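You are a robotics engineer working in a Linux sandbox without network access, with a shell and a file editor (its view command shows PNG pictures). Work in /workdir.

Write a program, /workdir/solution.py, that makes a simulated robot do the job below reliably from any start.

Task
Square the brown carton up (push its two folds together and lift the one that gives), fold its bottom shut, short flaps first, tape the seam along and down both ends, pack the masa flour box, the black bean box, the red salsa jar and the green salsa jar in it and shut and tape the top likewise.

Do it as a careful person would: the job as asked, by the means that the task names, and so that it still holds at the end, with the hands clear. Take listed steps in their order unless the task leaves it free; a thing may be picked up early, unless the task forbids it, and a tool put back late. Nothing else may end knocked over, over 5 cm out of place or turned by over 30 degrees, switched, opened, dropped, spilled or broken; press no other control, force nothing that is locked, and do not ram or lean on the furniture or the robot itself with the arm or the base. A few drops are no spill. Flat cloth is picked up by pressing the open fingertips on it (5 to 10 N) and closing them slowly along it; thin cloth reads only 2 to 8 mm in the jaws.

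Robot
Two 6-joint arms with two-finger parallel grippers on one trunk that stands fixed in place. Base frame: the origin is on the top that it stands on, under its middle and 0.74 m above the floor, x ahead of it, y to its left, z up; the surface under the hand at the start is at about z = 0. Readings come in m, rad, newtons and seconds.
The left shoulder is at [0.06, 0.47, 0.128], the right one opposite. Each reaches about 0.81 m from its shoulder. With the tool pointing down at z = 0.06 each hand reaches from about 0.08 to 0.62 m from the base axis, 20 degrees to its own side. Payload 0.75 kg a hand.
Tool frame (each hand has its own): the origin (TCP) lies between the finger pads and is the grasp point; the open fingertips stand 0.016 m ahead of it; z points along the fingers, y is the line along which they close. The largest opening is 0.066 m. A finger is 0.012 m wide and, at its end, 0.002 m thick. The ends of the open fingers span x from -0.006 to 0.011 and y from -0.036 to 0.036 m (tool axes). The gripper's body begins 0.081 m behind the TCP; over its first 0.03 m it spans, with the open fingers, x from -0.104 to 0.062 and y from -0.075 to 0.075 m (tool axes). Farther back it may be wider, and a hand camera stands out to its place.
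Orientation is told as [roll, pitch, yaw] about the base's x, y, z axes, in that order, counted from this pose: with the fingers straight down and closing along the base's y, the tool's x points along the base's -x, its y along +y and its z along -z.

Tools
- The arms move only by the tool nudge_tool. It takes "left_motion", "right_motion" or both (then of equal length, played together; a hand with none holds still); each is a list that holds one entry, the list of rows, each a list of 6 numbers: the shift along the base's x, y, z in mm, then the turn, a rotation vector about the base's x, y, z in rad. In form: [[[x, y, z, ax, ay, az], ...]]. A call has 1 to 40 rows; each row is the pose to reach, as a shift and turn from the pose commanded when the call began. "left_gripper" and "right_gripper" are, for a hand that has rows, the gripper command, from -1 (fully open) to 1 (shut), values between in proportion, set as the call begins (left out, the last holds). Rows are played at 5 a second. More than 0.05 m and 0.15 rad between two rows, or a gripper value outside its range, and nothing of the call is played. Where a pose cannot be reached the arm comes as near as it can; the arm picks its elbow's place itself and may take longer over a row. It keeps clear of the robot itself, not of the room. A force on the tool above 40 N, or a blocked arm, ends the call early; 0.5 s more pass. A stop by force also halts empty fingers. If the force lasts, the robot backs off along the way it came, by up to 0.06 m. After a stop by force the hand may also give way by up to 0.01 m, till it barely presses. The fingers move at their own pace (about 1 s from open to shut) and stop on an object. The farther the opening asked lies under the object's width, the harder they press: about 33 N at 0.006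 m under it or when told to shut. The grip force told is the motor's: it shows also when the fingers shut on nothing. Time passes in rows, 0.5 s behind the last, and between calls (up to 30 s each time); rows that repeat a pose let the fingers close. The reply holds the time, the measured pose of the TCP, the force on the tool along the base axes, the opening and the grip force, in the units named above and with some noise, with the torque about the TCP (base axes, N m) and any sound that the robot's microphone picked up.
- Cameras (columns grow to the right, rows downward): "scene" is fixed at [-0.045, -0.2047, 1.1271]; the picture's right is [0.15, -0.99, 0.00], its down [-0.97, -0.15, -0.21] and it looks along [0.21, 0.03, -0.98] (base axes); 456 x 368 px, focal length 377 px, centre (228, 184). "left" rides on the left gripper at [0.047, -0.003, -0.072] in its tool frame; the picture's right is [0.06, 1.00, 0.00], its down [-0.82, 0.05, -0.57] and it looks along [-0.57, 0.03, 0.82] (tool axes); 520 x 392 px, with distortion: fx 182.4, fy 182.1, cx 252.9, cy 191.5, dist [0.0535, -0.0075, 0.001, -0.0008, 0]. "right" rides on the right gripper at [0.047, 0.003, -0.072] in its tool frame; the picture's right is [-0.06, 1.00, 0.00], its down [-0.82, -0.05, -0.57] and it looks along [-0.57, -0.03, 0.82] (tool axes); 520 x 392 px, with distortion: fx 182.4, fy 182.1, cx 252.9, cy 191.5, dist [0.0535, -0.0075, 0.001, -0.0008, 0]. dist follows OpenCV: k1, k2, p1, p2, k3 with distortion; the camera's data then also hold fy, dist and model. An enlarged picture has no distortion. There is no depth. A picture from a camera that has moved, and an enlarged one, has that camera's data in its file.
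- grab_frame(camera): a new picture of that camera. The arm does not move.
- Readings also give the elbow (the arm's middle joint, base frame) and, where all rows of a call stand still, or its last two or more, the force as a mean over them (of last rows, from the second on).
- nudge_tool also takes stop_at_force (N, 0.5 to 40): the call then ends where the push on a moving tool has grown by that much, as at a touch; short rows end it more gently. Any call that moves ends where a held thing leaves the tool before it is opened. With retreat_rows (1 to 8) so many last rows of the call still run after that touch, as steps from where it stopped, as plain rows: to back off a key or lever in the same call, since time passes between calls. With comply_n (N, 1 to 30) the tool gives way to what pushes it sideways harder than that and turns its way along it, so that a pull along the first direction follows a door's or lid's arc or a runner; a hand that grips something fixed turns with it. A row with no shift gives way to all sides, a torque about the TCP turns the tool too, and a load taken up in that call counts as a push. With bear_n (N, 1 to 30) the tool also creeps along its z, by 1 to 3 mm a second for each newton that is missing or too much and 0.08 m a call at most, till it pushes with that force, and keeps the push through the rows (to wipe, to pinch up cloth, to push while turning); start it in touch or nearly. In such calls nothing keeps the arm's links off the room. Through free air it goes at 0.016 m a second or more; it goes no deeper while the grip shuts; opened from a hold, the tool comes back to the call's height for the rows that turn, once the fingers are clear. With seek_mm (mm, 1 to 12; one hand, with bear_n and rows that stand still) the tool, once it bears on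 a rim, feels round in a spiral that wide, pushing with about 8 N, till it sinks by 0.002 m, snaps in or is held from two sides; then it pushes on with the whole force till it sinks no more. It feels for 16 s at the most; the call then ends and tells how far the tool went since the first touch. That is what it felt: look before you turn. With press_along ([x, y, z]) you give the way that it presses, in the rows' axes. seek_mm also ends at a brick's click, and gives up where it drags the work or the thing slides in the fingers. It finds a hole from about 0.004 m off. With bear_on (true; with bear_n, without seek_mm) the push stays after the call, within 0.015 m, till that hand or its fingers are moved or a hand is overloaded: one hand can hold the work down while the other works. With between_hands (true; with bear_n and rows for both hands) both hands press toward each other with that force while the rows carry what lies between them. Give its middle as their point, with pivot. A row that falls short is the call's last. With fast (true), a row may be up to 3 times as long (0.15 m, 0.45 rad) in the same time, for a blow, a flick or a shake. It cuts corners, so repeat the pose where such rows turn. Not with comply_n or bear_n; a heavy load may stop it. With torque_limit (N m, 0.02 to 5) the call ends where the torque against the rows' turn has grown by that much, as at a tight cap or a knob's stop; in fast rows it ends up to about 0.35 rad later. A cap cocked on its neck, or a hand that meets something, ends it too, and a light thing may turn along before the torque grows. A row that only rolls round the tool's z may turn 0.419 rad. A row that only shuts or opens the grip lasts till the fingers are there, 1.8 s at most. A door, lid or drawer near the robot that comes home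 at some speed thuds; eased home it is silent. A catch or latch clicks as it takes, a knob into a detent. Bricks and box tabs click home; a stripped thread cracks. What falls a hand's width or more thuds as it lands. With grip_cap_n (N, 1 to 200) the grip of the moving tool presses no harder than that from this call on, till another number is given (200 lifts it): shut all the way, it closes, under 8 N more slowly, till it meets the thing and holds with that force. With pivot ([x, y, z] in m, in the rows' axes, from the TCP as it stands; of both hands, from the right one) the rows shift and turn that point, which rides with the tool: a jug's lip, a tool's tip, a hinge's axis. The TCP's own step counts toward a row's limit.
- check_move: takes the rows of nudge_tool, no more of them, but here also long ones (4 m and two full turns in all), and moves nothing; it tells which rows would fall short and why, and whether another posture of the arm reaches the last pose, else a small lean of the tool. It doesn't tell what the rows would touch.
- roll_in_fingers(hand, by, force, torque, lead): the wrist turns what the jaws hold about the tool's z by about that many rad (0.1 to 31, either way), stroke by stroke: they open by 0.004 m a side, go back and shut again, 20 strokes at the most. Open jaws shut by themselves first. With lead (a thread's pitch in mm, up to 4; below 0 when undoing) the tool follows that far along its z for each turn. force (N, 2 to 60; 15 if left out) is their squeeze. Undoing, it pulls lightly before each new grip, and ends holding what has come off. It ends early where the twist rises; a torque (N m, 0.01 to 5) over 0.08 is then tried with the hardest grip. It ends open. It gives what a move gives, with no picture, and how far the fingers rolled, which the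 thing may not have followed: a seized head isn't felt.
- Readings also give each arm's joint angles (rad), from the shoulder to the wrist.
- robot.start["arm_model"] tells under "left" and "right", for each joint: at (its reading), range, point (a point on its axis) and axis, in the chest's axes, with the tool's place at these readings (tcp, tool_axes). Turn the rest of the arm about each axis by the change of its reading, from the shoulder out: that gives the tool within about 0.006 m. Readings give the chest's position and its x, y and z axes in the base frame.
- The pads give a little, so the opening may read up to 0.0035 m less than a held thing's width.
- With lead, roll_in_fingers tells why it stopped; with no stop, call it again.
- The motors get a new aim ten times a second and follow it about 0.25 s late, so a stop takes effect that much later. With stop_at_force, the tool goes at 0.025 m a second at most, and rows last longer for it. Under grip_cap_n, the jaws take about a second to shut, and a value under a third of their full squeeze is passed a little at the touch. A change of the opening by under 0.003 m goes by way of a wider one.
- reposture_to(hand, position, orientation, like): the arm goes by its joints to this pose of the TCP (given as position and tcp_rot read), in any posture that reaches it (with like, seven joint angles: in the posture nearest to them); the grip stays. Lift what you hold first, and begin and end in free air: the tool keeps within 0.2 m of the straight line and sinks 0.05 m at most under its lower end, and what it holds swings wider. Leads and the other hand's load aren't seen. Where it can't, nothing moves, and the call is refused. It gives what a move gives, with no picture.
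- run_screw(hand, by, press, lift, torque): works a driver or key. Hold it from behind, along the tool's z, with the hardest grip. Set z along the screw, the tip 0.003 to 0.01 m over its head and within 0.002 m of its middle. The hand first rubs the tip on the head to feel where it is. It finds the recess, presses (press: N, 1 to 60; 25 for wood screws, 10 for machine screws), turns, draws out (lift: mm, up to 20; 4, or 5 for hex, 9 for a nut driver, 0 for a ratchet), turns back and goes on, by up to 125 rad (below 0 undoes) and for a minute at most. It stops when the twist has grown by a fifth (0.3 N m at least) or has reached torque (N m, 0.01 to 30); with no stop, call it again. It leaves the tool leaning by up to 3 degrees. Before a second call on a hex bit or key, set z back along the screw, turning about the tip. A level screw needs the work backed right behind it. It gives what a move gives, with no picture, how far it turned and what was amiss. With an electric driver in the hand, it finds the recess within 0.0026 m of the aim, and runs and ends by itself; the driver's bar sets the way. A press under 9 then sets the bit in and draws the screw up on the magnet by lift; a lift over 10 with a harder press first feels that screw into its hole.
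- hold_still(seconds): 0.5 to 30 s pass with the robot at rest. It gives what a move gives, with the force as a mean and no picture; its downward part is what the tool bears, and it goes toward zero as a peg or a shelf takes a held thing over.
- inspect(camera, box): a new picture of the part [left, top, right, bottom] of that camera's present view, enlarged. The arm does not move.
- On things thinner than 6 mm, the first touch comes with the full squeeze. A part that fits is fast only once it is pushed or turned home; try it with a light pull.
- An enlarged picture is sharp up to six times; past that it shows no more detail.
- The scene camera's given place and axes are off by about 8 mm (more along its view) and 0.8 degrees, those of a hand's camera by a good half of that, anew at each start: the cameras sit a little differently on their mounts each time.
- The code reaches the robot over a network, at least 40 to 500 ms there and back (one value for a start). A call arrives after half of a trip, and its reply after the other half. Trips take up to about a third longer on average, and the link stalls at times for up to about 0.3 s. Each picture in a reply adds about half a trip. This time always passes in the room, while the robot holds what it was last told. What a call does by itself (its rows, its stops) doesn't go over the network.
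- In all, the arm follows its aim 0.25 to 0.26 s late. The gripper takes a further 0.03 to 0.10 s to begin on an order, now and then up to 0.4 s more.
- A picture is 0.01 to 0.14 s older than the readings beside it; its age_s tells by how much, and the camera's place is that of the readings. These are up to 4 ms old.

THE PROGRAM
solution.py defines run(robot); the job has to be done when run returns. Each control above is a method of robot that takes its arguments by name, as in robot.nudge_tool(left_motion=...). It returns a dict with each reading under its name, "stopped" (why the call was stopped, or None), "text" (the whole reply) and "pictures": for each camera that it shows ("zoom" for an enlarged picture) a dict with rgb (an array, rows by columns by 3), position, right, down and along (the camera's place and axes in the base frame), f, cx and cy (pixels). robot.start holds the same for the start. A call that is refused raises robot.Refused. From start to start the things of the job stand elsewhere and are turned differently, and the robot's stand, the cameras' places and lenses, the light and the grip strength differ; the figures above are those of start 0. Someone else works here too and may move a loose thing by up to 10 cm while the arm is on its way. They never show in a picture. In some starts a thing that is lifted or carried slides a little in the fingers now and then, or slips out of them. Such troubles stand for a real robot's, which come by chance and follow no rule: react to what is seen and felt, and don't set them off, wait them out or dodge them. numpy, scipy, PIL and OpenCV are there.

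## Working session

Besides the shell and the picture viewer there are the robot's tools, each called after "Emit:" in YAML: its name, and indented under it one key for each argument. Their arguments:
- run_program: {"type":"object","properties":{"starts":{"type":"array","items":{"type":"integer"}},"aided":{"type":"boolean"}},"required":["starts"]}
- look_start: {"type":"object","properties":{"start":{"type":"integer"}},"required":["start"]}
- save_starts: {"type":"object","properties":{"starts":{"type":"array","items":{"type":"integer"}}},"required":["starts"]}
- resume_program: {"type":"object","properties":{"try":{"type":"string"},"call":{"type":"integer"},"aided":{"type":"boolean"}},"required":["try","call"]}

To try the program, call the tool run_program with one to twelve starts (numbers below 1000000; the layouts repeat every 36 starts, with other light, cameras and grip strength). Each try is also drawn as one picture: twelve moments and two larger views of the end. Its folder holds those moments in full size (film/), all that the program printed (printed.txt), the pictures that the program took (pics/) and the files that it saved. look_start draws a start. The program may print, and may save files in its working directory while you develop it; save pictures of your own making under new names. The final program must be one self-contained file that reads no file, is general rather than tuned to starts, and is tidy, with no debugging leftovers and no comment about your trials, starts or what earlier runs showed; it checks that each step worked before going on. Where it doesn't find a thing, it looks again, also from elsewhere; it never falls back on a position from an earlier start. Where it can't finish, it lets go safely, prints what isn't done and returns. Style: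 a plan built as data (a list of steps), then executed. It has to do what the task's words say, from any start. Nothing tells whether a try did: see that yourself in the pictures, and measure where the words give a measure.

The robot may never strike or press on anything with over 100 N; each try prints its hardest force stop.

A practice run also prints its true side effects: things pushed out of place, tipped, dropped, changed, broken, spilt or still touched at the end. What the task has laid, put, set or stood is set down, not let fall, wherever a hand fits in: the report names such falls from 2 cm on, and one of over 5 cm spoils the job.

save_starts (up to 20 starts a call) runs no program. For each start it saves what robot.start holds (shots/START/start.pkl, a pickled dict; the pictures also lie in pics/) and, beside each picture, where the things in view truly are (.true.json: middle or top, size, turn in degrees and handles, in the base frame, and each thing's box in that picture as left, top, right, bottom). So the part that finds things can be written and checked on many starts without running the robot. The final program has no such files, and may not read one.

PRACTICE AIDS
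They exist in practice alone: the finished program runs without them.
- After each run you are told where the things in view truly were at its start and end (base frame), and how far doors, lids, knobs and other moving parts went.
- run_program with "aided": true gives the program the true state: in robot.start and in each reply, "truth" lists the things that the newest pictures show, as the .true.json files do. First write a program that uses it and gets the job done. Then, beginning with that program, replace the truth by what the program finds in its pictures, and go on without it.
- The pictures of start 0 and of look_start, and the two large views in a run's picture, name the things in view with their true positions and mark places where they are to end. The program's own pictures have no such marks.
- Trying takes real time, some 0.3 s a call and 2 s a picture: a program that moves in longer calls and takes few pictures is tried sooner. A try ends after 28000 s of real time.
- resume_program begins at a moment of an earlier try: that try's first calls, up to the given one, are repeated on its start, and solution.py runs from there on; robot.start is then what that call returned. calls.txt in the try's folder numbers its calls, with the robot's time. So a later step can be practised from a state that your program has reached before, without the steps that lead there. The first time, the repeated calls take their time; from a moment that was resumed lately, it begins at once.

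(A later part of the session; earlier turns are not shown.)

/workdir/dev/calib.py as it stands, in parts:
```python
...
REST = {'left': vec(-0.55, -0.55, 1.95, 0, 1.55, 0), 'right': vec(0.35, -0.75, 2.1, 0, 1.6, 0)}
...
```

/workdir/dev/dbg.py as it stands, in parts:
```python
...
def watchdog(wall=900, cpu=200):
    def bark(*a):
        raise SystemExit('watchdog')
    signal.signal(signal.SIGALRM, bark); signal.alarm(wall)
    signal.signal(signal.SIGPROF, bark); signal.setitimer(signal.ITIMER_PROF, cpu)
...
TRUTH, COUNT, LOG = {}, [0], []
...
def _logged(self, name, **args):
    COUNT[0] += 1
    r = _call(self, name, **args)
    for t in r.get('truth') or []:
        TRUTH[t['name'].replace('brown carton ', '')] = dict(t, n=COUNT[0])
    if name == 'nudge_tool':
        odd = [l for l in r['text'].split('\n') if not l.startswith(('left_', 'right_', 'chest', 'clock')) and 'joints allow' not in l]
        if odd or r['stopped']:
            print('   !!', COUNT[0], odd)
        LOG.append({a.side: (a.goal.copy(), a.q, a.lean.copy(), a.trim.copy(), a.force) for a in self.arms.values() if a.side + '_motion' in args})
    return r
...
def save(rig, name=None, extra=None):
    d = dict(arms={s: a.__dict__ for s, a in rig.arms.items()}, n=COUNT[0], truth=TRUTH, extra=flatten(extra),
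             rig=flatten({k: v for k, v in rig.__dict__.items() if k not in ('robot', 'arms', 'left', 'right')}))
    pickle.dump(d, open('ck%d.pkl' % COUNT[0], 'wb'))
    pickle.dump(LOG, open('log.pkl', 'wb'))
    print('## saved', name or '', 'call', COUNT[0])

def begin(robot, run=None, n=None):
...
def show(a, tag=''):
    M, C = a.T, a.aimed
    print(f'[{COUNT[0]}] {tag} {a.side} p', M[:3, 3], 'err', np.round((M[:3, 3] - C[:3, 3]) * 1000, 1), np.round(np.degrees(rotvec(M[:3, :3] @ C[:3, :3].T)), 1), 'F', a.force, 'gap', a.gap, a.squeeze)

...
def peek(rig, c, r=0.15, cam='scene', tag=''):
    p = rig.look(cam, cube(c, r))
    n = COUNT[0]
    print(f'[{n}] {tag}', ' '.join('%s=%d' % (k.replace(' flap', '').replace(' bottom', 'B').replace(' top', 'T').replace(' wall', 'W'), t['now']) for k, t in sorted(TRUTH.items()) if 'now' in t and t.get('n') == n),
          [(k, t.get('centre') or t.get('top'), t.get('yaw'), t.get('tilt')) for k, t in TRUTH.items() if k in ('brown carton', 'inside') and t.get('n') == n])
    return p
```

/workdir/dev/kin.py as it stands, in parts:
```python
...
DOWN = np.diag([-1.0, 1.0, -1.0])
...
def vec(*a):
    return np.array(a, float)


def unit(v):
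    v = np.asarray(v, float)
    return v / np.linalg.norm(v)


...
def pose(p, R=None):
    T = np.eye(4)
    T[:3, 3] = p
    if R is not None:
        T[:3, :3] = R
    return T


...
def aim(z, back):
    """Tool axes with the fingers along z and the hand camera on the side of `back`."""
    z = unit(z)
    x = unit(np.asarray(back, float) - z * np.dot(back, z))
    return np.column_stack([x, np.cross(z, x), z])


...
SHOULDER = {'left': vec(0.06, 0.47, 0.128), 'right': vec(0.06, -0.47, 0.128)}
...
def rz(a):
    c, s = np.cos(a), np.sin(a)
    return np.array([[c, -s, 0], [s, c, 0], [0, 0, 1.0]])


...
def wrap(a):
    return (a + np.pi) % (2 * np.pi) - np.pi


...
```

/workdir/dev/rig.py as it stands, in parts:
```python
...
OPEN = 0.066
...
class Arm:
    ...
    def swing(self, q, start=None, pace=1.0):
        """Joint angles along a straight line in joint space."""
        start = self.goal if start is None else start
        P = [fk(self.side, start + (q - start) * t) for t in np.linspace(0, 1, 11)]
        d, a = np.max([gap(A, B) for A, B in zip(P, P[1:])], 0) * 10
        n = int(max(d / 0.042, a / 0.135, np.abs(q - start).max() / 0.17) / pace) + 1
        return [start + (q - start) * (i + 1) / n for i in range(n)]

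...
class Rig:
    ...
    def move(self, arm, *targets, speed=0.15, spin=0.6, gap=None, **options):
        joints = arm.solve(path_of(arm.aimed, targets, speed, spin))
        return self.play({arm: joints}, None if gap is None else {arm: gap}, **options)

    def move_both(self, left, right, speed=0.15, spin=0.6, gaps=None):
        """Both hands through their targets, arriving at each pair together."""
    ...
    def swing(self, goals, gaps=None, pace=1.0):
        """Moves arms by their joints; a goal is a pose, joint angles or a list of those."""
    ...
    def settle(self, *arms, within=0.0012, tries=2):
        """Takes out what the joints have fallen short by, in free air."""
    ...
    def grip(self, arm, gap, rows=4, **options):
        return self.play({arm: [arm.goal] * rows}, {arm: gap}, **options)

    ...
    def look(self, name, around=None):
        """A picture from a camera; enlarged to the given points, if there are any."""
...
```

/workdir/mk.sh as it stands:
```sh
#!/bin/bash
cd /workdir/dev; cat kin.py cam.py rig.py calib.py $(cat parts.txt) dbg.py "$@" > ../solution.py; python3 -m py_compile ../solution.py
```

Emit:
run_program:
  starts: [0]
  aided: true

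```text
start 0: the program ran to its end; ended at 78 s after 39 calls; force stops 0; side effects: none; picture: runs/007_start0/film.png
truly, at the start (base frame, m): masa flour box middle [0.235, 0.176, 0.038], turned 149.0 degrees; brown carton inside top [0.012, -0.191, 0.079], turned -89.0 degrees; black bean box middle [0.312, -0.132, 0.033], turned 86.0 degrees; red salsa jar middle [0.41, 0.084, 0.036], turned 130.0 degrees; green salsa jar middle [0.223, -0.033, 0.036], turned 179.0 degrees; red tape gun middle [0.328, -0.435, 0.029], turned -87.0 degrees; brown carton back top flap middle [0.147, -0.339, 0.011], turned to 0.0 degrees (shut 90.0, open 0.0); brown carton back wall middle [0.058, -0.34, 0.011], turned to 178.0 degrees (shut 90.0, open 0.0); brown carton front top flap middle [0.145, -0.189, 0.002], turned to 0.0 degrees (shut 90.0, open 0.0); brown carton left top flap middle [0.141, -0.159, 0.008], turned to 0.0 degrees (shut 90.0, open 0.0); brown carton back bottom flap middle [-0.031, -0.341, 0.011], turned to 0.0 degrees (shut 90.0, open 0.0); carton leaflet middle [0.603, -0.216, 0.133], turned -76.0 degrees; brown carton left wall middle [0.056, -0.16, 0.008], turned to 2.0 degrees (shut 90.0, open 0.0)
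truly, at the end (base frame, m): masa flour box middle [0.235, 0.176, 0.038], turned 149.0 degrees; brown carton inside top [0.012, -0.191, 0.079], turned -89.0 degrees; black bean box middle [0.312, -0.132, 0.033], turned 86.0 degrees; red salsa jar middle [0.41, 0.084, 0.036], turned 130.0 degrees; green salsa jar middle [0.223, -0.033, 0.036], turned 179.0 degrees; brown carton back top flap middle [0.147, -0.339, 0.011], turned to 0.0 degrees (shut 90.0, open 0.0); brown carton front top flap middle [0.145, -0.189, 0.002], turned to 0.0 degrees (shut 90.0, open 0.0); brown carton left top flap middle [0.141, -0.159, 0.008], turned to 0.0 degrees (shut 90.0, open 0.0); brown carton back wall middle [0.058, -0.34, 0.011], turned to 178.0 degrees (shut 90.0, open 0.0); brown carton left wall middle [0.056, -0.16, 0.008], turned to 2.0 degrees (shut 90.0, open 0.0); red tape gun middle [0.328, -0.435, 0.029], turned -87.0 degrees; brown carton back bottom flap middle [-0.031, -0.341, 0.011], turned to 0.0 degrees (shut 90.0, open 0.0); brown carton front bottom flap middle [-0.032, -0.191, 0.002], turned to 0.0 degrees (shut 90.0, open 0.0); brown carton left bottom flap middle [-0.029, -0.161, 0.008], turned to 0.0 degrees (shut 90.0, open 0.0); carton leaflet middle [0.603, -0.216, 0.133], turned -76.0 degrees
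truly, parts that move: brown carton back top flap turns from 90 (shut) to 0 (open) degrees: 0 at the start, 0 to 0 on the way, 0 at the end; brown carton back wall turns from 90 (shut) to 0 (open) degrees: 178 at the start, 178 to 178 on the way, 178 at the end; brown carton front top flap turns from 90 (shut) to 0 (open) degrees: 0 at the start, 0 to 0 on the way, 0 at the end; brown carton left top flap turns from 90 (shut) to 0 (open) degrees: 0 at the start, 0 to 0 on the way, 0 at the end; brown carton back bottom flap turns from 90 (shut) to 0 (open) degrees: 0 at the start, 0 to 0 on the way, 0 at the end; brown carton left wall turns from 90 (shut) to 0 (open) degrees: 2 at the start, 2 to 2 on the way, 2 at the end; brown carton front bottom flap turns from 90 (shut) to 0 (open) degrees: 0 at the start, 0 to 0 on the way, 0 at the end; brown carton left bottom flap turns from 90 (shut) to 0 (open) degrees: 0 at the start, 0 to 0 on the way, 0 at the end
med 0.03599087667448384 14 scene [-0.179   0.0794  2.9155] [0.3931 0.1745 0.0149] leaflet [ 0.5747 -0.2066  0.1283]
left [ 0.1002 -0.0652  0.0328 -0.8276 -0.6266  1.8526] [ 0.7575 -1.672  -2.8936] [-0.5259 -0.4915 -0.2472]
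right [-1.4345 -0.2768  0.1343  3.4205  0.295   1.2137] [-3.4273  2.2267 -1.8096] [-0.1477 -0.0444  0.0381]
## saved  call 33
[34]  left p [0.2189 0.2482 0.2007] err [-1.1 -1.8  0.7] [-0.   0.1  0.4] F [1.1 0.1 4.1] gap 0.0658 0.1
[34]  right p [ 0.2202 -0.2496  0.201 ] err [0.2 0.4 1. ] [ 0.1 -0.3 -0.5] F [0.6 0.8 3.7] gap 0.0659 0.0
[36]  left p [0.2195 0.2504 0.1996] err [-0.5  0.4 -0.4] [0.1 0.2 0.1] F [-0.3 -0.6 -3.9] gap 0.0658 0.1
[36]  right p [ 0.2203 -0.2495  0.2004] err [0.3 0.5 0.4] [-0.1 -0.3 -0.4] F [1.5 0.1 3.5] gap 0.0659 0.0
```

```bash
cd /workdir; cp $(ls -d runs/* | tail -1)/ov.png tmp/m.png
```

```text
(no output)
```

View /workdir/tmp/m.png

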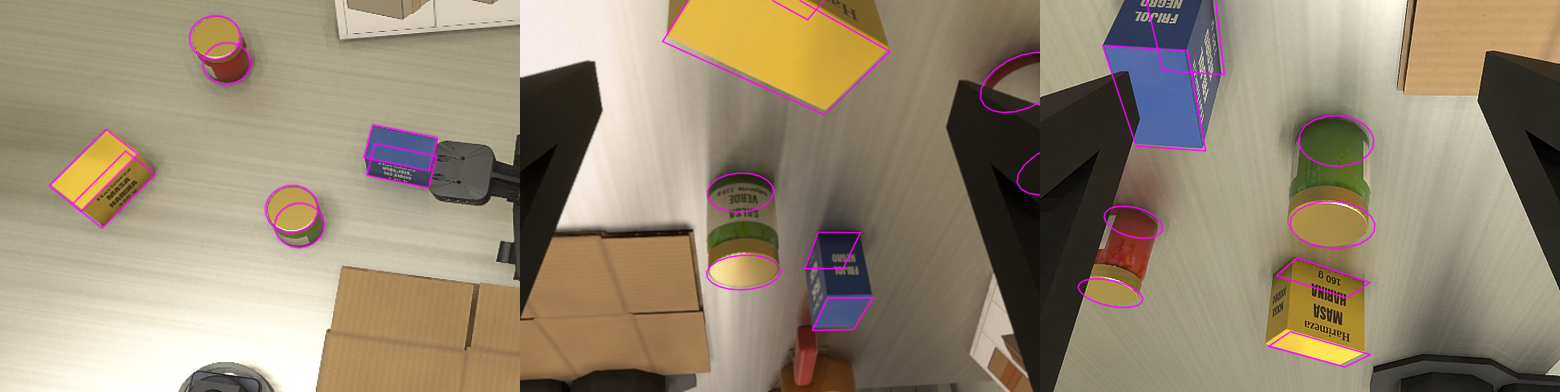

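```bash
cd /workdir/dev
cat > xh.py <<'E'


def down(p, yaw=0.0):
    return pose(p, rz(yaw) @ DOWN)

def hand(p, z, back):
    return pose(p, aim(z, back))

def best_yaw(arm, p, yaw, any_yaw=False):
    out = np.arctan2(*(p - SHOULDER[arm.side])[1::-1])
    return out if any_yaw else out + wrap(2 * (yaw - out)) / 2

def shift(T, *d):
    return pose(T[:3, 3] + (vec(*d) if len(d) == 3 else d[0]), T[:3, :3])

def carry(rig, arm, p, yaw, to, yaw2, jar):
    p, to = vec(p[0], p[1], 0.052), vec(to[0], to[1], 0.052)
    A, B = down(p, best_yaw(arm, p, yaw, jar)), down(to, best_yaw(arm, to, yaw2, jar))
    rig.swing({arm: shift(A, 0, 0, 0.07)}, {arm: OPEN}); rig.settle(arm)
    rig.move(arm, A); show(arm, 'at')
    rig.grip(arm, 0); show(arm, 'grip')
    rig.move(arm, shift(A, 0, 0, 0.085))
    rig.swing({arm: shift(B, 0, 0, 0.085)})
    rig.move(arm, B); show(arm, 'put')
    rig.grip(arm, OPEN)
    rig.move(arm, shift(B, 0, 0, 0.07))
E
cat > e2.py <<'E'
def run(robot):
    watchdog(600)
    rig, _ = begin(robot, 7, 33)
    L, R = rig.left, rig.right
    T = TRUTH
    spots = [SHOULDER['left'] + 0.38 * vec(np.cos(a), np.sin(a), 0) for a in (0.55, 0.28, 0.0, -0.27)]
    for n, s in zip(('masa flour box', 'red salsa jar', 'green salsa jar'), spots):
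        carry(rig, L, T[n]['centre'], np.radians(T[n]['yaw']), s, 0, 'jar' in n)
    n = 'black bean box'
    carry(rig, R, T[n]['centre'], np.radians(T[n]['yaw']), (0.25, 0.02), 1.57, False)
    rig.swing({R: REST['right']})
    carry(rig, L, (0.25, 0.02), 1.57, spots[3], 0, False)
    rig.swing({L: REST['left']})
    save(rig)
    # press on the carton
    A = down(vec(0.13, -0.20, 0.06), 1.3)
    rig.swing({R: A}); rig.settle(R)
    for z in (0.03, 0.025, 0.02, 0.015, 0.01, 0.005, 0.0):
        rig.move(R, down(vec(0.13, -0.20, z), 1.3), speed=0.05); show(R, z)
    peek(rig, (0.1, -0.25, 0), 0.2)
    rig.move(R, down(vec(0.25, -0.16, 0.005), 1.3), speed=0.08); show(R)
    peek(rig, (0.2, -0.2, 0), 0.2)
    rig.move(R, down(vec(0.32, 0.04, 0.005), 1.3), speed=0.08); show(R)
    peek(rig, (0.25, 0, 0), 0.2)
    rig.move(R, down(vec(0.32, 0.04, 0.08), 1.3))
    rig.swing({R: REST['right']})
    peek(rig, (0.25, 0, 0), 0.2)
    save(rig)
E
../mk.sh xh.py e2.py
```

```text
(no output)
```

Emit:
resume_program:
  try: "007_start0"
  call: 33
  aided: true

```text
start 0: the program ran to its end; ended at 198 s after 66 calls; force stops 4, the hardest at 48 N; side effects: none; picture: runs/008_start0/film.png
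truly, at the start (base frame, m): masa flour box middle [0.235, 0.176, 0.038], turned 149.0 degrees; brown carton inside top [0.012, -0.191, 0.079], turned -89.0 degrees; black bean box middle [0.312, -0.132, 0.033], turned 86.0 degrees; red salsa jar middle [0.41, 0.084, 0.036], turned 130.0 degrees; green salsa jar middle [0.223, -0.033, 0.036], turned 179.0 degrees; red tape gun middle [0.328, -0.435, 0.029], turned -87.0 degrees; brown carton back top flap middle [0.147, -0.339, 0.011], turned to 0.0 degrees (shut 90.0, open 0.0); brown carton back wall middle [0.058, -0.34, 0.011], turned to 178.0 degrees (shut 90.0, open 0.0); brown carton front top flap middle [0.145, -0.189, 0.002], turned to 0.0 degrees (shut 90.0, open 0.0); brown carton left top flap middle [0.141, -0.159, 0.008], turned to 0.0 degrees (shut 90.0, open 0.0); brown carton back bottom flap middle [-0.031, -0.341, 0.011], turned to 0.0 degrees (shut 90.0, open 0.0); carton leaflet middle [0.603, -0.216, 0.133], turned -76.0 degrees; brown carton left wall middle [0.056, -0.16, 0.008], turned to 2.0 degrees (shut 90.0, open 0.0)
truly, at the end (base frame, m): masa flour box middle [0.267, 0.111, 0.038], turned 159.0 degrees; brown carton inside top [0.128, -0.123, 0.079], turned -90.0 degrees; black bean box middle [0.423, 0.371, 0.033], turned -179.0 degrees; red salsa jar middle [0.423, 0.581, 0.036], turned -166.0 degrees; green salsa jar middle [0.438, 0.474, 0.036], turned -109.0 degrees; red tape gun middle [0.33, -0.434, 0.029], turned -89.0 degrees; brown carton right wall middle [0.174, -0.303, 0.004], turned to 2.0 degrees (shut 90.0, open 0.0); brown carton right top flap middle [0.259, -0.302, 0.004], turned to 0.1 degrees (shut 90.0, open 0.0); brown carton back wall middle [0.174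, -0.272, 0.011], turned to 178.0 degrees (shut 90.0, open 0.0); brown carton back top flap middle [0.263, -0.272, 0.011], turned to -0.1 degrees (shut 90.0, open 0.0); brown carton back bottom flap middle [0.085, -0.273, 0.011], turned to 0.0 degrees (shut 90.0, open 0.0); brown carton front top flap middle [0.262, -0.122, 0.002], turned to -0.0 degrees (shut 90.0, open 0.0); brown carton left wall middle [0.173, -0.092, 0.008], turned to 2.0 degrees (shut 90.0, open 0.0); brown carton front bottom flap middle [0.084, -0.123, 0.002], turned to 0.0 degrees (shut 90.0, open 0.0); brown carton left top flap middle [0.258, -0.092, 0.008], turned to 0.4 degrees (shut 90.0, open 0.0); brown carton left bottom flap middle [0.088, -0.093, 0.008], turned to 0.0 degrees (shut 90.0, open 0.0)
truly, parts that move: brown carton back top flap turns from 90 (shut) to 0 (open) degrees: 0 at the start, -0.1 to 0 on the way, -0.1 at the end; brown carton back wall turns from 90 (shut) to 0 (open) degrees: 178 at the start, 178 to 178 on the way, 178 at the end; brown carton front top flap turns from 90 (shut) to 0 (open) degrees: 0 at the start, 0 to 0.1 on the way, -0 at the end; brown carton left top flap turns from 90 (shut) to 0 (open) degrees: 0 at the start, 0 to 0.5 on the way, 0.4 at the end; brown carton back bottom flap turns from 90 (shut) to 0 (open) degrees: 0 at the start, 0 to 0 on the way, 0 at the end; brown carton left wall turns from 90 (shut) to 0 (open) degrees: 2 at the start, 2 to 2 on the way, 2 at the end; brown carton front bottom flap turns from 90 (shut) to 0 (open) degrees: 0 at the start, 0 to 0 on the way, 0 at the end; brown carton left bottom flap turns from 90 (shut) to 0 (open) degrees: 0 at the start, 0 to 0 on the way, 0 at the end
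3.2] gap 0.0661 0.1
[86] 0.025 right p [ 0.13   -0.2001  0.0274] err [ 0.  -0.1  2.4] [-0.1 -0.4  0.3] F [ 0.6 -1.9 16.7] gap 0.0661 0.1
[87] 0.02 right p [ 0.1301 -0.2     0.0272] err [0.1 0.  7.2] [ 0.  -0.5  0.2] F [ 0.1 -7.6 33.3] gap 0.0661 0.1
   !! 88 ['stops so far: 1, the hardest at 47 N', 'stopped in row 1 (right hand): the force on the tool passed its limit at 47 N (the readings are from after the stop); the commanded pose is now the measured one']
[88] 0.015 right p [ 0.1301 -0.1997  0.0275] err [-0.2  0.  -0.1] [-0. -0. -0.] F [0.8 0.3 3.6] gap 0.0661 0.1
   !! 89 ['stops so far: 2, the hardest at 47 N', 'stopped in row 2 (right hand): the force on the tool passed its limit at 46 N (the readings are from after the stop); the commanded pose is now the measured one']
[89] 0.01 right p [ 0.1304 -0.1993  0.0277] err [0.  0.4 0.2] [ 0.   0.1 -0.1] F [ 0.2 -0.1  3.1] gap 0.066 0.1
   !! 90 ['stops so far: 3, the hardest at 48 N', 'stopped in row 3 (right hand): the force on the tool passed its limit at 48 N (the readings are from after the stop); the commanded pose is now the measured one']
[90] 0.005 right p [ 0.1305 -0.1989  0.0278] err [ 0.2 -0.2 -0.1] [-0.  -0.  -0.1] F [-0.3  1.5  5. ] gap 0.066 0.2
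   !! 91 ['stops so far: 4, the hardest at 48 N', 'stopped in row 3 (right hand): the force on the tool passed its limit at 47 N (the readings are from after the stop); the commanded pose is now the measured one']
[91] 0.0 right p [ 0.1306 -0.199   0.0277] err [ 0.4 -0.2  0.3] [ 0.1 -0.  -0. ] F [-0.9  0.2  4.1] gap 0.066 0.0
[92]  backB=0 backT=0 backW=178 frontB=0 frontT=0 leftB=0 leftT=0 leftW=2 [('inside', [0.012, -0.189, 0.079], -89.0, None)]
   !! 93 ['stops so far: 4, the hardest at 48 N']
[93]  right p [ 0.2434 -0.146   0.0278] err [-6.6 14.  22.8] [ 3.1 -0.8  0.8] F [-14.6 -12.4  34.5] gap 0.0654 0.1
[94]  backB=0 backT=0 backW=178 frontB=0 frontT=0 leftB=0 leftT=0 leftW=2 [('inside', [0.124, -0.136, 0.079], -89.0, None)]
   !! 95 ['stops so far: 4, the hardest at 48 N']
[95]  right p [0.3138 0.0502 0.0261] err [-6.2 10.2 21.1] [ 2.7 -0.4  0.8] F [ -6.1 -15.4   0.1] gap 0.0661 0.0
[96]  backB=0 backT=0 backW=178 frontB=0 frontT=0 leftB=0 leftT=0 leftW=2 [('inside', [0.128, -0.123, 0.079], -90.0, None)]
   !! 97 ['stops so far: 4, the hardest at 48 N']
   !! 98 ['stops so far: 4, the hardest at 48 N']
[99]  backB=0 backT=0 backW=178 frontB=0 frontT=0 leftB=0 leftT=0 leftW=2 [('inside', [0.128, -0.123, 0.079], -90.0, None)]
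## saved  call 99
```

```bash
cd /workdir; ./mont.py last zoom 4 400 -4:; head -c 300 $(ls -d runs/* | tail -1)/calls.txt; tail -2 $(ls -d runs/* | tail -1)/calls.txt
```

```text
/workdir/runs/008_start0 4
1 2.0 s nudge_tool
2 2.4 s inspect
3 4.6 s nudge_tool
4 5.0 s grab_frame
5 9.6 s nudge_tool
6 9.8 s grab_frame
7 15.8 s nudge_tool
8 16.0 s grab_frame
9 20.8 s nudge_tool
10 21.0 s grab_frame
11 24.4 s nudge_tool
12 24.8 s grab_frame
13 27.9 s nudge_tool
14 28.2 s grab_frame
15 31.9 s nudge_tool
16 98 197.6 s nudge_tool
99 198.0 s inspect
```

View /workdir/tmp/m.png

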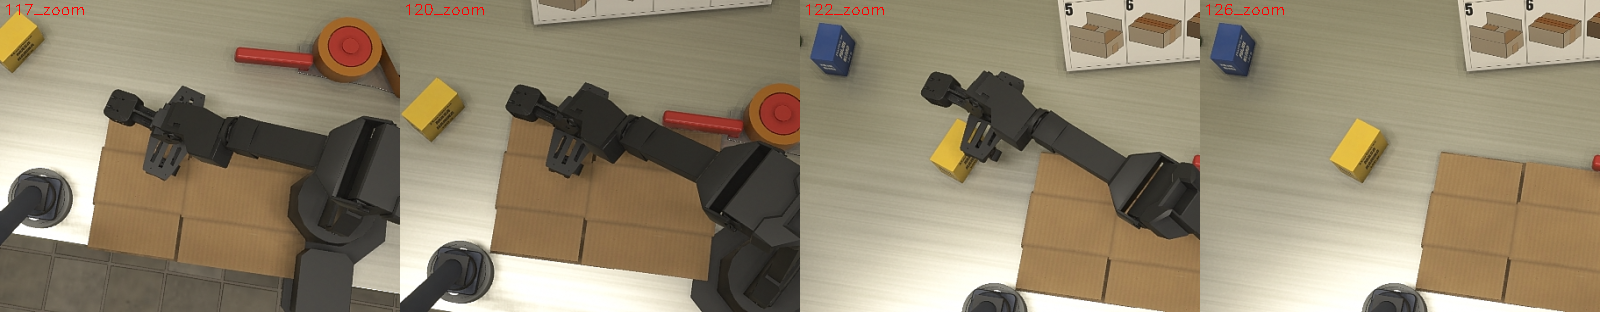

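```bash
cd /workdir; head -18 runs/008*/printed.txt | cut -c1-170; ./mont.py last '/film/*' 4 400
```

```text
[35] at left p [0.2346 0.1754 0.0508] err [-0.4 -0.6 -1.2] [-0.1 -0.1  0. ] F [1.1 0.1 2.5] gap 0.0658 0.0
[36] grip left p [0.234  0.1755 0.0492] err [-1.  -0.5 -2.8] [0.  0.1 0.1] F [0.8 0.  0.6] gap 0.0002 25.8
[39] put left p [0.3844 0.6702 0.0526] err [0.4 1.6 0.6] [ 0.1  0.3 -0.3] F [1.  0.8 2.9] gap 0.0002 25.8
[45] at left p [0.4124 0.0851 0.0534] err [2.4 1.1 1.4] [-0.2 -0.3 -0.2] F [ 0.3 -0.6  2.4] gap 0.0659 0.0
[46] grip left p [0.4113 0.0848 0.0519] err [ 1.3  0.8 -0.1] [-0.1 -0.4 -0.3] F [ 6.  -5.8  7.9] gap 0.053 33.1
[49] put left p [0.4239 0.5787 0.0529] err [-1.3  3.6  0.9] [ 0.  -0.1 -0.2] F [0.1 0.2 2.7] gap 0.053 33.6
[54] at left p [ 0.224  -0.0325  0.0536] err [1.  0.5 1.6] [0.1 0.4 0.7] F [ 0.3 -1.7  2.1] gap 0.066 0.1
[55] grip left p [ 0.224  -0.0322  0.052 ] err [1.  0.8 0. ] [0.  0.5 0.7] F [ 1.6 -3.   5.7] gap 0.053 32.8
[58] put left p [0.4387 0.4726 0.0539] err [-1.3  2.6  1.9] [-0.5  0.   1.5] F [0.9 0.  5.4] gap 0.053 33.0
[64] at right p [ 0.3117 -0.1296  0.055 ] err [-0.3  2.4  3. ] [ 0.7 -0.1  0.2] F [2.  0.  2.7] gap 0.0659 0.1
[65] grip right p [ 0.311  -0.1301  0.053 ] err [-1.   1.9  1. ] [ 0.7 -0.1  0.3] F [1.2 1.  4.1] gap 0.0394 32.7
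[68] put right p [0.2451 0.0228 0.0531] err [-4.9  2.8  1.1] [0.6 0.4 0.2] F [0.7 0.5 4.9] gap 0.0394 32.5
[75] at left p [0.2503 0.0208 0.0542] err [0.3 0.8 2.2] [-0.4 -0.   0.2] F [ 0.7 -0.5  2.7] gap 0.0659 0.1
[76] grip left p [0.2487 0.02   0.0532] err [-1.3  0.   1.2] [-0.4 -0.   0.3] F [-0.6  3.8  3.5] gap 0.0391 33.0
[79] put left p [0.4241 0.3701 0.0546] err [-2.1  1.5  2.6] [-0.5 -0.3  0.6] F [-1.2 -0.1  9.5] gap 0.0395 32.8
## saved  call 82
[85] 0.03 right p [ 0.1301 -0.2003  0.0297] err [ 0.1 -0.3 -0.3] [-0.2 -0.4  0.2] F [1.  0.8 3.2] gap 0.0661 0.1
[86] 0.025 right p [ 0.13   -0.2001  0.0274] err [ 0.  -0.1  2.4] [-0.1 -0.4  0.3] F [ 0.6 -1.9 16.7] gap 0.0661 0.1
/workdir/runs/008_start0 12
```

View /workdir/tmp/m.png

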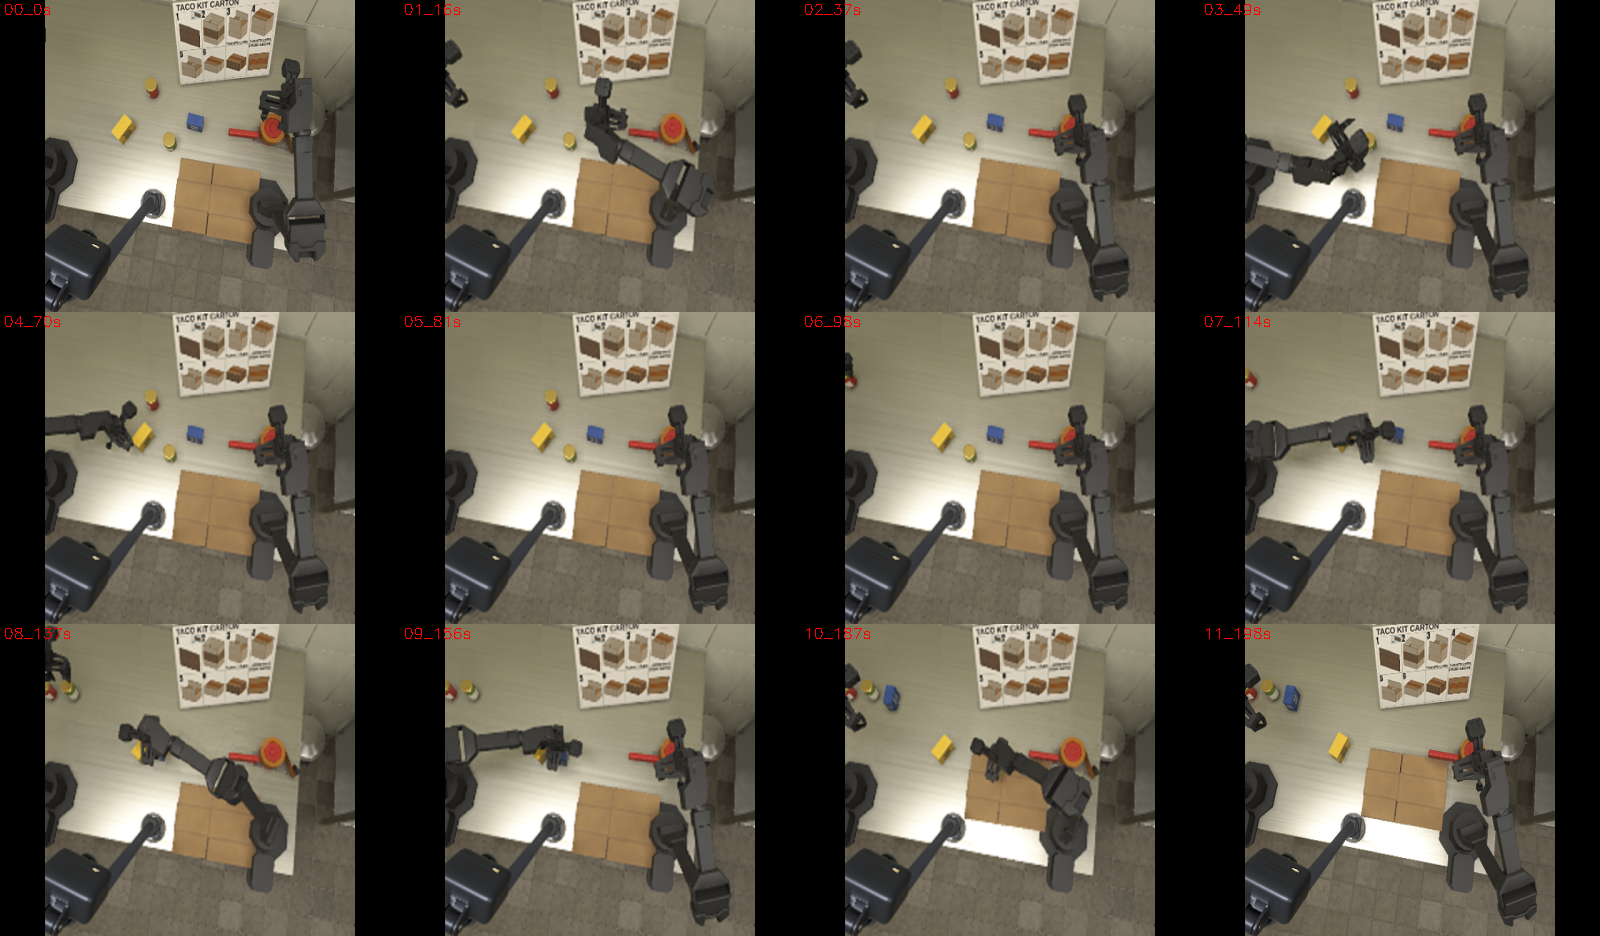

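```bash
cd /workdir/dev; sed -i "s/and 'joints allow' not in l\]/and 'joints allow' not in l and 'stops so far' not in l]/" dbg.py; cat > e3.py <<'E'
def run(robot):
    watchdog(600)
    rig, _ = begin(robot, 8, 99)
    L, R = rig.left, rig.right
    carry(rig, L, (0.267, 0.111), np.radians(159), SHOULDER['left'] + 0.38 * vec(np.cos(.55), np.sin(.55), 0), 0, False)
    rig.swing({L: REST['left']})
    A = down(vec(0.17, -0.2, 0.06), 1.3)
    rig.swing({R: A}); rig.settle(R)
    rig.move(R, shift(A, 0, 0, -0.037), speed=0.04); show(R)
    rig.move(R, shift(A, 0.02, 0.0, -0.037), shift(A, 0.02, 0.04, -0.037), shift(A, 0.07, 0.197, -0.039), speed=0.08); show(R)
    rig.move(R, shift(A, 0.07, 0.197, 0.02))
    rig.swing({R: REST['right']})
    peek(rig, (0.25, 0, 0), 0.2)
    print([(k, t['pivot'], t['axis']) for k, t in TRUTH.items() if 'wall' in k])
    save(rig)
    w = TRUTH['back wall']; u = np.cross(w['axis'], Z); u = unit(u * np.sign(u[1])); rf = np.array(w['pivot']) * vec(1, 1, 0); lf = rf + 0.36 * u
    print(u, rf, lf)
    RL, RR = aim(-u * 0.5 - Z, u), aim(u * 0.5 - Z, -u)
    tip = lambda p, R: pose(p - R[:, 2] * 0.016, R)
    rig.swing({L: tip(lf + 0.025 * u + 0.05 * Z, RL), R: tip(rf - 0.025 * u + 0.05 * Z, RR)})
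    rig.move_both([tip(lf + 0.025 * u + 0.007 * Z, RL)], [tip(rf - 0.025 * u + 0.007 * Z, RR)]); rig.settle(L, R); show(L); show(R)
    rig.look('left'); rig.look('right')
    for d in (0.012, 0.006, 0.002, -0.002):
        rig.move_both([tip(lf + d * u + 0.007 * Z, RL)], [tip(rf - d * u + 0.007 * Z, RR)]); show(L); show(R)
    peek(rig, (0.25, 0, 0), 0.2)
    save(rig)
    hinge = rf + 0.15 * u
    for a in (8, 20, 35, 50, 70, 90):
        a = np.radians(a)
        rig.move(R, tip(hinge + 0.146 * (-u * np.cos(a) + Z * np.sin(a)) + 0.005 * Z, RR), speed=0.05); show(R); show(L)
        peek(rig, (0.25, 0, 0.05), 0.2)
    rig.move(R, shift(R.aimed, 0, -0.1, 0.0), speed=0.05)
    peek(rig, (0.25, 0, 0.05), 0.2)
E
../mk.sh xh.py e3.py
```

```text
(no output)
```

Emit:
resume_program:
  try: "008_start0"
  call: 99
  aided: true

```text
start 0: the program ran to its end; ended at 269 s after 44 calls; force stops 5, the hardest at 60 N; side effects: kit carton left is still touched; picture: runs/009_start0/film.png
truly, at the start (base frame, m): masa flour box middle [0.235, 0.176, 0.038], turned 149.0 degrees; brown carton inside top [0.012, -0.191, 0.079], turned -89.0 degrees; black bean box middle [0.312, -0.132, 0.033], turned 86.0 degrees; red salsa jar middle [0.41, 0.084, 0.036], turned 130.0 degrees; green salsa jar middle [0.223, -0.033, 0.036], turned 179.0 degrees; red tape gun middle [0.328, -0.435, 0.029], turned -87.0 degrees; brown carton back top flap middle [0.147, -0.339, 0.011], turned to 0.0 degrees (shut 90.0, open 0.0); brown carton back wall middle [0.058, -0.34, 0.011], turned to 178.0 degrees (shut 90.0, open 0.0); brown carton front top flap middle [0.145, -0.189, 0.002], turned to 0.0 degrees (shut 90.0, open 0.0); brown carton left top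 flap middle [0.141, -0.159, 0.008], turned to 0.0 degrees (shut 90.0, open 0.0); brown carton back bottom flap middle [-0.031, -0.341, 0.011], turned to 0.0 degrees (shut 90.0, open 0.0); carton leaflet middle [0.603, -0.216, 0.133], turned -76.0 degrees; brown carton left wall middle [0.056, -0.16, 0.008], turned to 2.0 degrees (shut 90.0, open 0.0)
truly, at the end (base frame, m): brown carton middle [0.263, 0.059, 0.002], turned -102.0 degrees; masa flour box middle [0.386, 0.669, 0.038], turned 178.0 degrees; brown carton inside top [0.219, 0.069, 0.079], turned -102.0 degrees; black bean box middle [0.423, 0.371, 0.033], turned -179.0 degrees; red salsa jar middle [0.423, 0.58, 0.036], turned -166.0 degrees; green salsa jar middle [0.437, 0.475, 0.036], turned -109.0 degrees; brown carton left wall middle [0.269, 0.089, 0.008], turned to 2.0 degrees (shut 90.0, open 0.0); brown carton left top flap middle [0.352, 0.071, 0.008], turned to 0.3 degrees (shut 90.0, open 0.0); brown carton left bottom flap middle [0.186, 0.107, 0.008], turned to 0.0 degrees (shut 90.0, open 0.0); brown carton front top flap middle [0.35, 0.041, 0.002], turned to 0.0 degrees (shut 90.0, open 0.0); brown carton front bottom flap middle [0.176, 0.078, 0.002], turned to 0.1 degrees (shut 90.0, open 0.0); brown carton back wall middle [0.231, -0.087, 0.011], turned to 178.0 degrees (shut 90.0, open 0.0); brown carton back top flap middle [0.318, -0.106, 0.011], turned to -0.0 degrees (shut 90.0, open 0.0); brown carton back bottom flap middle [0.145, -0.069, 0.011], turned to 0.0 degrees (shut 90.0, open 0.0); red tape gun middle [0.333, -0.434, 0.029], turned -92.0 degrees; carton leaflet middle [0.603, -0.216, 0.133], turned -76.0 degrees
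truly, parts that move: brown carton back top flap turns from 90 (shut) to 0 (open) degrees: 0 at the start, 0 to 0 on the way, -0 at the end; brown carton back wall turns from 90 (shut) to 0 (open) degrees: 178 at the start, 178 to 178 on the way, 178 at the end; brown carton front top flap turns from 90 (shut) to 0 (open) degrees: 0 at the start, 0 to 0.1 on the way, 0 at the end; brown carton left top flap turns from 90 (shut) to 0 (open) degrees: 0 at the start, 0 to 0.5 on the way, 0.3 at the end; brown carton back bottom flap turns from 90 (shut) to 0 (open) degrees: 0 at the start, 0 to 0 on the way, 0 at the end; brown carton left wall turns from 90 (shut) to 0 (open) degrees: 2 at the start, 2 to 2 on the way, 2 at the end; brown carton front bottom flap turns from 90 (shut) to 0 (open) degrees: 0 at the start, 0 to 0.1 on the way, 0.1 at the end; brown carton left bottom flap turns from 90 (shut) to 0 (open) degrees: 0 at the start, 0 to 0 on the way, 0 at the end
] F [-4.8  3.6  0.5] gap 0.0656 0.0
[131]  backB=0 backT=0 backW=178 frontB=0 leftB=0 leftT=0 leftW=2 rightB=0 rightT=0 rightW=2 [('brown carton', [0.263, 0.06, 0.002], -102.0, 0), ('inside', [0.219, 0.069, 0.079], -102.0, None)]
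[132]  right p [ 0.2139 -0.1772  0.0795] err [ 2.7  7.3 10.2] [ 2.  -0.4 -1.3] F [ 0.9 -1.1 -5.5] gap 0.0659 0.0
[132]  left p [0.2866 0.1673 0.0217] err [0.1 0.2 0.3] [ 0.2  0.1 -0.3] F [-3.4  3.8  0.8] gap 0.0656 0.1
[133]  backT=0 backW=178 frontB=0 frontT=0 leftB=0 leftT=0 leftW=2 rightB=0 rightT=0 rightW=2 [('brown carton', [0.263, 0.06, 0.002], -102.0, 0), ('inside', [0.219, 0.069, 0.079], -102.0, None)]
[134]  right p [ 0.2191 -0.158   0.1126] err [4.2 9.3 9.6] [ 2.5 -0.4 -1.4] F [ 0.8 -1.1 -5.7] gap 0.0659 0.0
[134]  left p [0.2867 0.167  0.0218] err [ 0.2 -0.1  0.4] [ 0.1  0.  -0.4] F [-3.7  3.   1.3] gap 0.0656 0.2
[135]  backT=0 backW=178 frontB=0 frontT=0 leftB=0 leftT=0 leftW=2 rightB=0 rightT=0 rightW=2 [('brown carton', [0.263, 0.06, 0.002], -102.0, 0), ('inside', [0.219, 0.069, 0.079], -102.0, None)]
[136]  right p [ 0.2248 -0.1322  0.1409] err [4.6 9.9 9.7] [ 2.7 -0.3 -0.9] F [-2.  -6.3 -2.9] gap 0.0659 0.0
[136]  left p [0.2869 0.1668 0.0219] err [ 0.4 -0.2  0.5] [ 0.1  0.  -0.4] F [-2.   1.9  1.1] gap 0.0656 0.0
[137]  backT=0 backW=178 frontB=0 frontT=0 leftB=0 leftT=0 leftW=2 rightB=0 rightT=0 rightW=2 [('brown carton', [0.263, 0.06, 0.002], -102.0, 0), ('inside', [0.219, 0.069, 0.079], -102.0, None)]
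[138]  right p [ 0.2351 -0.0875  0.1646] err [ 5.6 11.6  8.1] [ 2.5 -0.2 -0.6] F [-2.9 -7.9 -2.2] gap 0.0659 0.0
[138]  left p [0.2874 0.1665 0.022 ] err [ 0.9 -0.5  0.7] [ 0.1  0.  -0.4] F [-2.1  3.1  1.5] gap 0.0656 0.0
[139]  backB=0 backT=0 backW=178 frontB=0 frontT=0 leftB=0 leftT=0 leftW=2 rightT=0 rightW=2 [('brown carton', [0.263, 0.06, 0.002], -102.0, 0), ('inside', [0.219, 0.069, 0.079], -102.0, None)]
[140]  right p [ 0.2465 -0.039   0.171 ] err [ 6.6 11.3  5.7] [ 2.4 -0.1 -0.5] F [-3.5 -6.9 -2.7] gap 0.0659 0.0
[140]  left p [0.2875 0.1663 0.022 ] err [ 1.  -0.8  0.7] [ 0.1  0.  -0.4] F [-2.3  2.4  1.4] gap 0.0656 0.1
[141]  backB=0 backT=0 backW=178 frontB=0 frontT=0 leftB=0 leftT=0 leftW=2 rightT=0 rightW=2 [('brown carton', [0.263, 0.06, 0.002], -102.0, 0), ('inside', [0.219, 0.069, 0.079], -102.0, None)]
[143]  backT=0 backW=178 frontB=0 frontT=0 leftB=0 leftT=0 leftW=2 rightB=0 rightT=0 rightW=2 [('brown carton', [0.263, 0.059, 0.002], -102.0, 0), ('inside', [0.219, 0.069, 0.079], -102.0, None)]
```

```bash
cd /workdir; ./mont.py last zoom,left,right 4 400 -11:; head -22 $(ls -d runs/* | tail -1)/printed.txt | cut -c1-250
```

```text
/workdir/runs/009_start0 11
[103] at left p [0.2651 0.1096 0.0535] err [-1.9 -1.4  1.5] [-0.1 -0.1  0.3] F [ 0.2 -0.8  3. ] gap 0.0658 0.1
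[104] grip left p [0.2652 0.1096 0.0528] err [-1.8 -1.4  0.8] [-0.2 -0.1  0.2] F [0.  0.8 4.2] gap 0.0448 32.9
[107] put left p [0.386  0.6675 0.0537] err [ 2.  -1.1  1.7] [ 0.3  0.  -0.2] F [0.5 0.4 8.5] gap 0.0448 32.7
[114]  right p [ 0.1688 -0.2022  0.0292] err [-1.2 -2.2  6.2] [ 0.9 -0.9  0.5] F [-1.3  1.2  3.1] gap 0.0659 0.0
[115]  right p [ 0.2497 -0.0048  0.0285] err [ 9.7 -1.8  7.5] [ 1.8 -0.8  0.2] F [ -4.6 -11.8  14.5] gap 0.0659 0.0
[118]  backB=0 backT=0 backW=178 frontB=0 frontT=0 leftB=0 leftT=0 leftW=2 [('brown carton', [0.263, 0.06, 0.002], -102.0, 0), ('inside', [0.219, 0.069, 0.079], -102.0, None)]
[('back wall', [0.21, -0.19, 0.009], [-0.98, 0.21, 0.0]), ('left wall', [0.253, 0.016, 0.009], [-0.98, 0.21, 0.0])]
## saved  call 118
[ 0.2095  0.9778 -0.    ] [ 0.21 -0.19  0.  ] [0.2854 0.162  0.    ]
[122]  left p [0.29   0.1918 0.0212] err [-2.1 -1.7 -0.1] [ 0.1  0.3 -0.5] F [-4.5  2.5  1.5] gap 0.0656 0.1
[122]  right p [ 0.2038 -0.2172  0.0344] err [ 0.5  4.2 13.1] [ 2.1 -0.5 -1.9] F [-5.2 -3.6  1.4] gap 0.0659 0.1
[125]  left p [0.2894 0.1812 0.0213] err [-0.   0.4 -0. ] [-0.1  0.4 -0.4] F [-3.5  3.9  1.6] gap 0.0656 0.0
[125]  right p [ 0.2083 -0.2047  0.0339] err [ 2.3  4.1 12.6] [ 1.8 -0.9 -2.1] F [-2.6 -5.3  1.5] gap 0.0659 0.1
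[126]  left p [0.2882 0.1753 0.021 ] err [-0.   0.5 -0.3] [ 0.3  0.2 -0.3] F [-4.5  4.7  1.5] gap 0.0656 0.1
[126]  right p [ 0.2097 -0.1995  0.0334] err [ 2.4  3.4 12.1] [ 2.  -1.  -2.1] F [-0.8 -5.4  0.2] gap 0.0659 0.0
[127]  left p [0.2872 0.171  0.0207] err [-0.1  0.1 -0.6] [ 0.3  0.2 -0.3] F [-4.   4.9  1.4] gap 0.0656 0.2
[127]  right p [ 0.2108 -0.1957  0.0336] err [ 2.7  3.3 12.3] [ 1.8 -1.  -2.1] F [-1.9 -6.3  0.5] gap 0.0659 0.2
[128]  left p [0.2862 0.1679 0.0216] err [-0.3  0.8  0.2] [ 0.3  0.2 -0.3] F [-4.9  5.4  1.1] gap 0.0656 0.1
[128]  right p [ 0.2124 -0.1919  0.0331] err [ 3.5  3.2 11.7] [ 1.9 -1.  -2.1] F [-1.9 -5.7 -0.9] gap 0.0659 0.1
[129]  backB=0 backT=0 backW=178 frontB=0 leftB=0 leftT=0 leftW=2 rightB=0 rightT=0 rightW=2 [('brown carton', [0.263, 0.06, 0.002], -102.0, 0), ('inside', [0.219, 0.069, 0.079], -102.0, None)]
## saved  call 129
[130]  right p [ 0.2123 -0.1864  0.049 ] err [2.6 5.3 9.3] [ 2.  -0.7 -1.5] F [ 0.5 -1.5 -5.6] gap 0.0659 0.1
```

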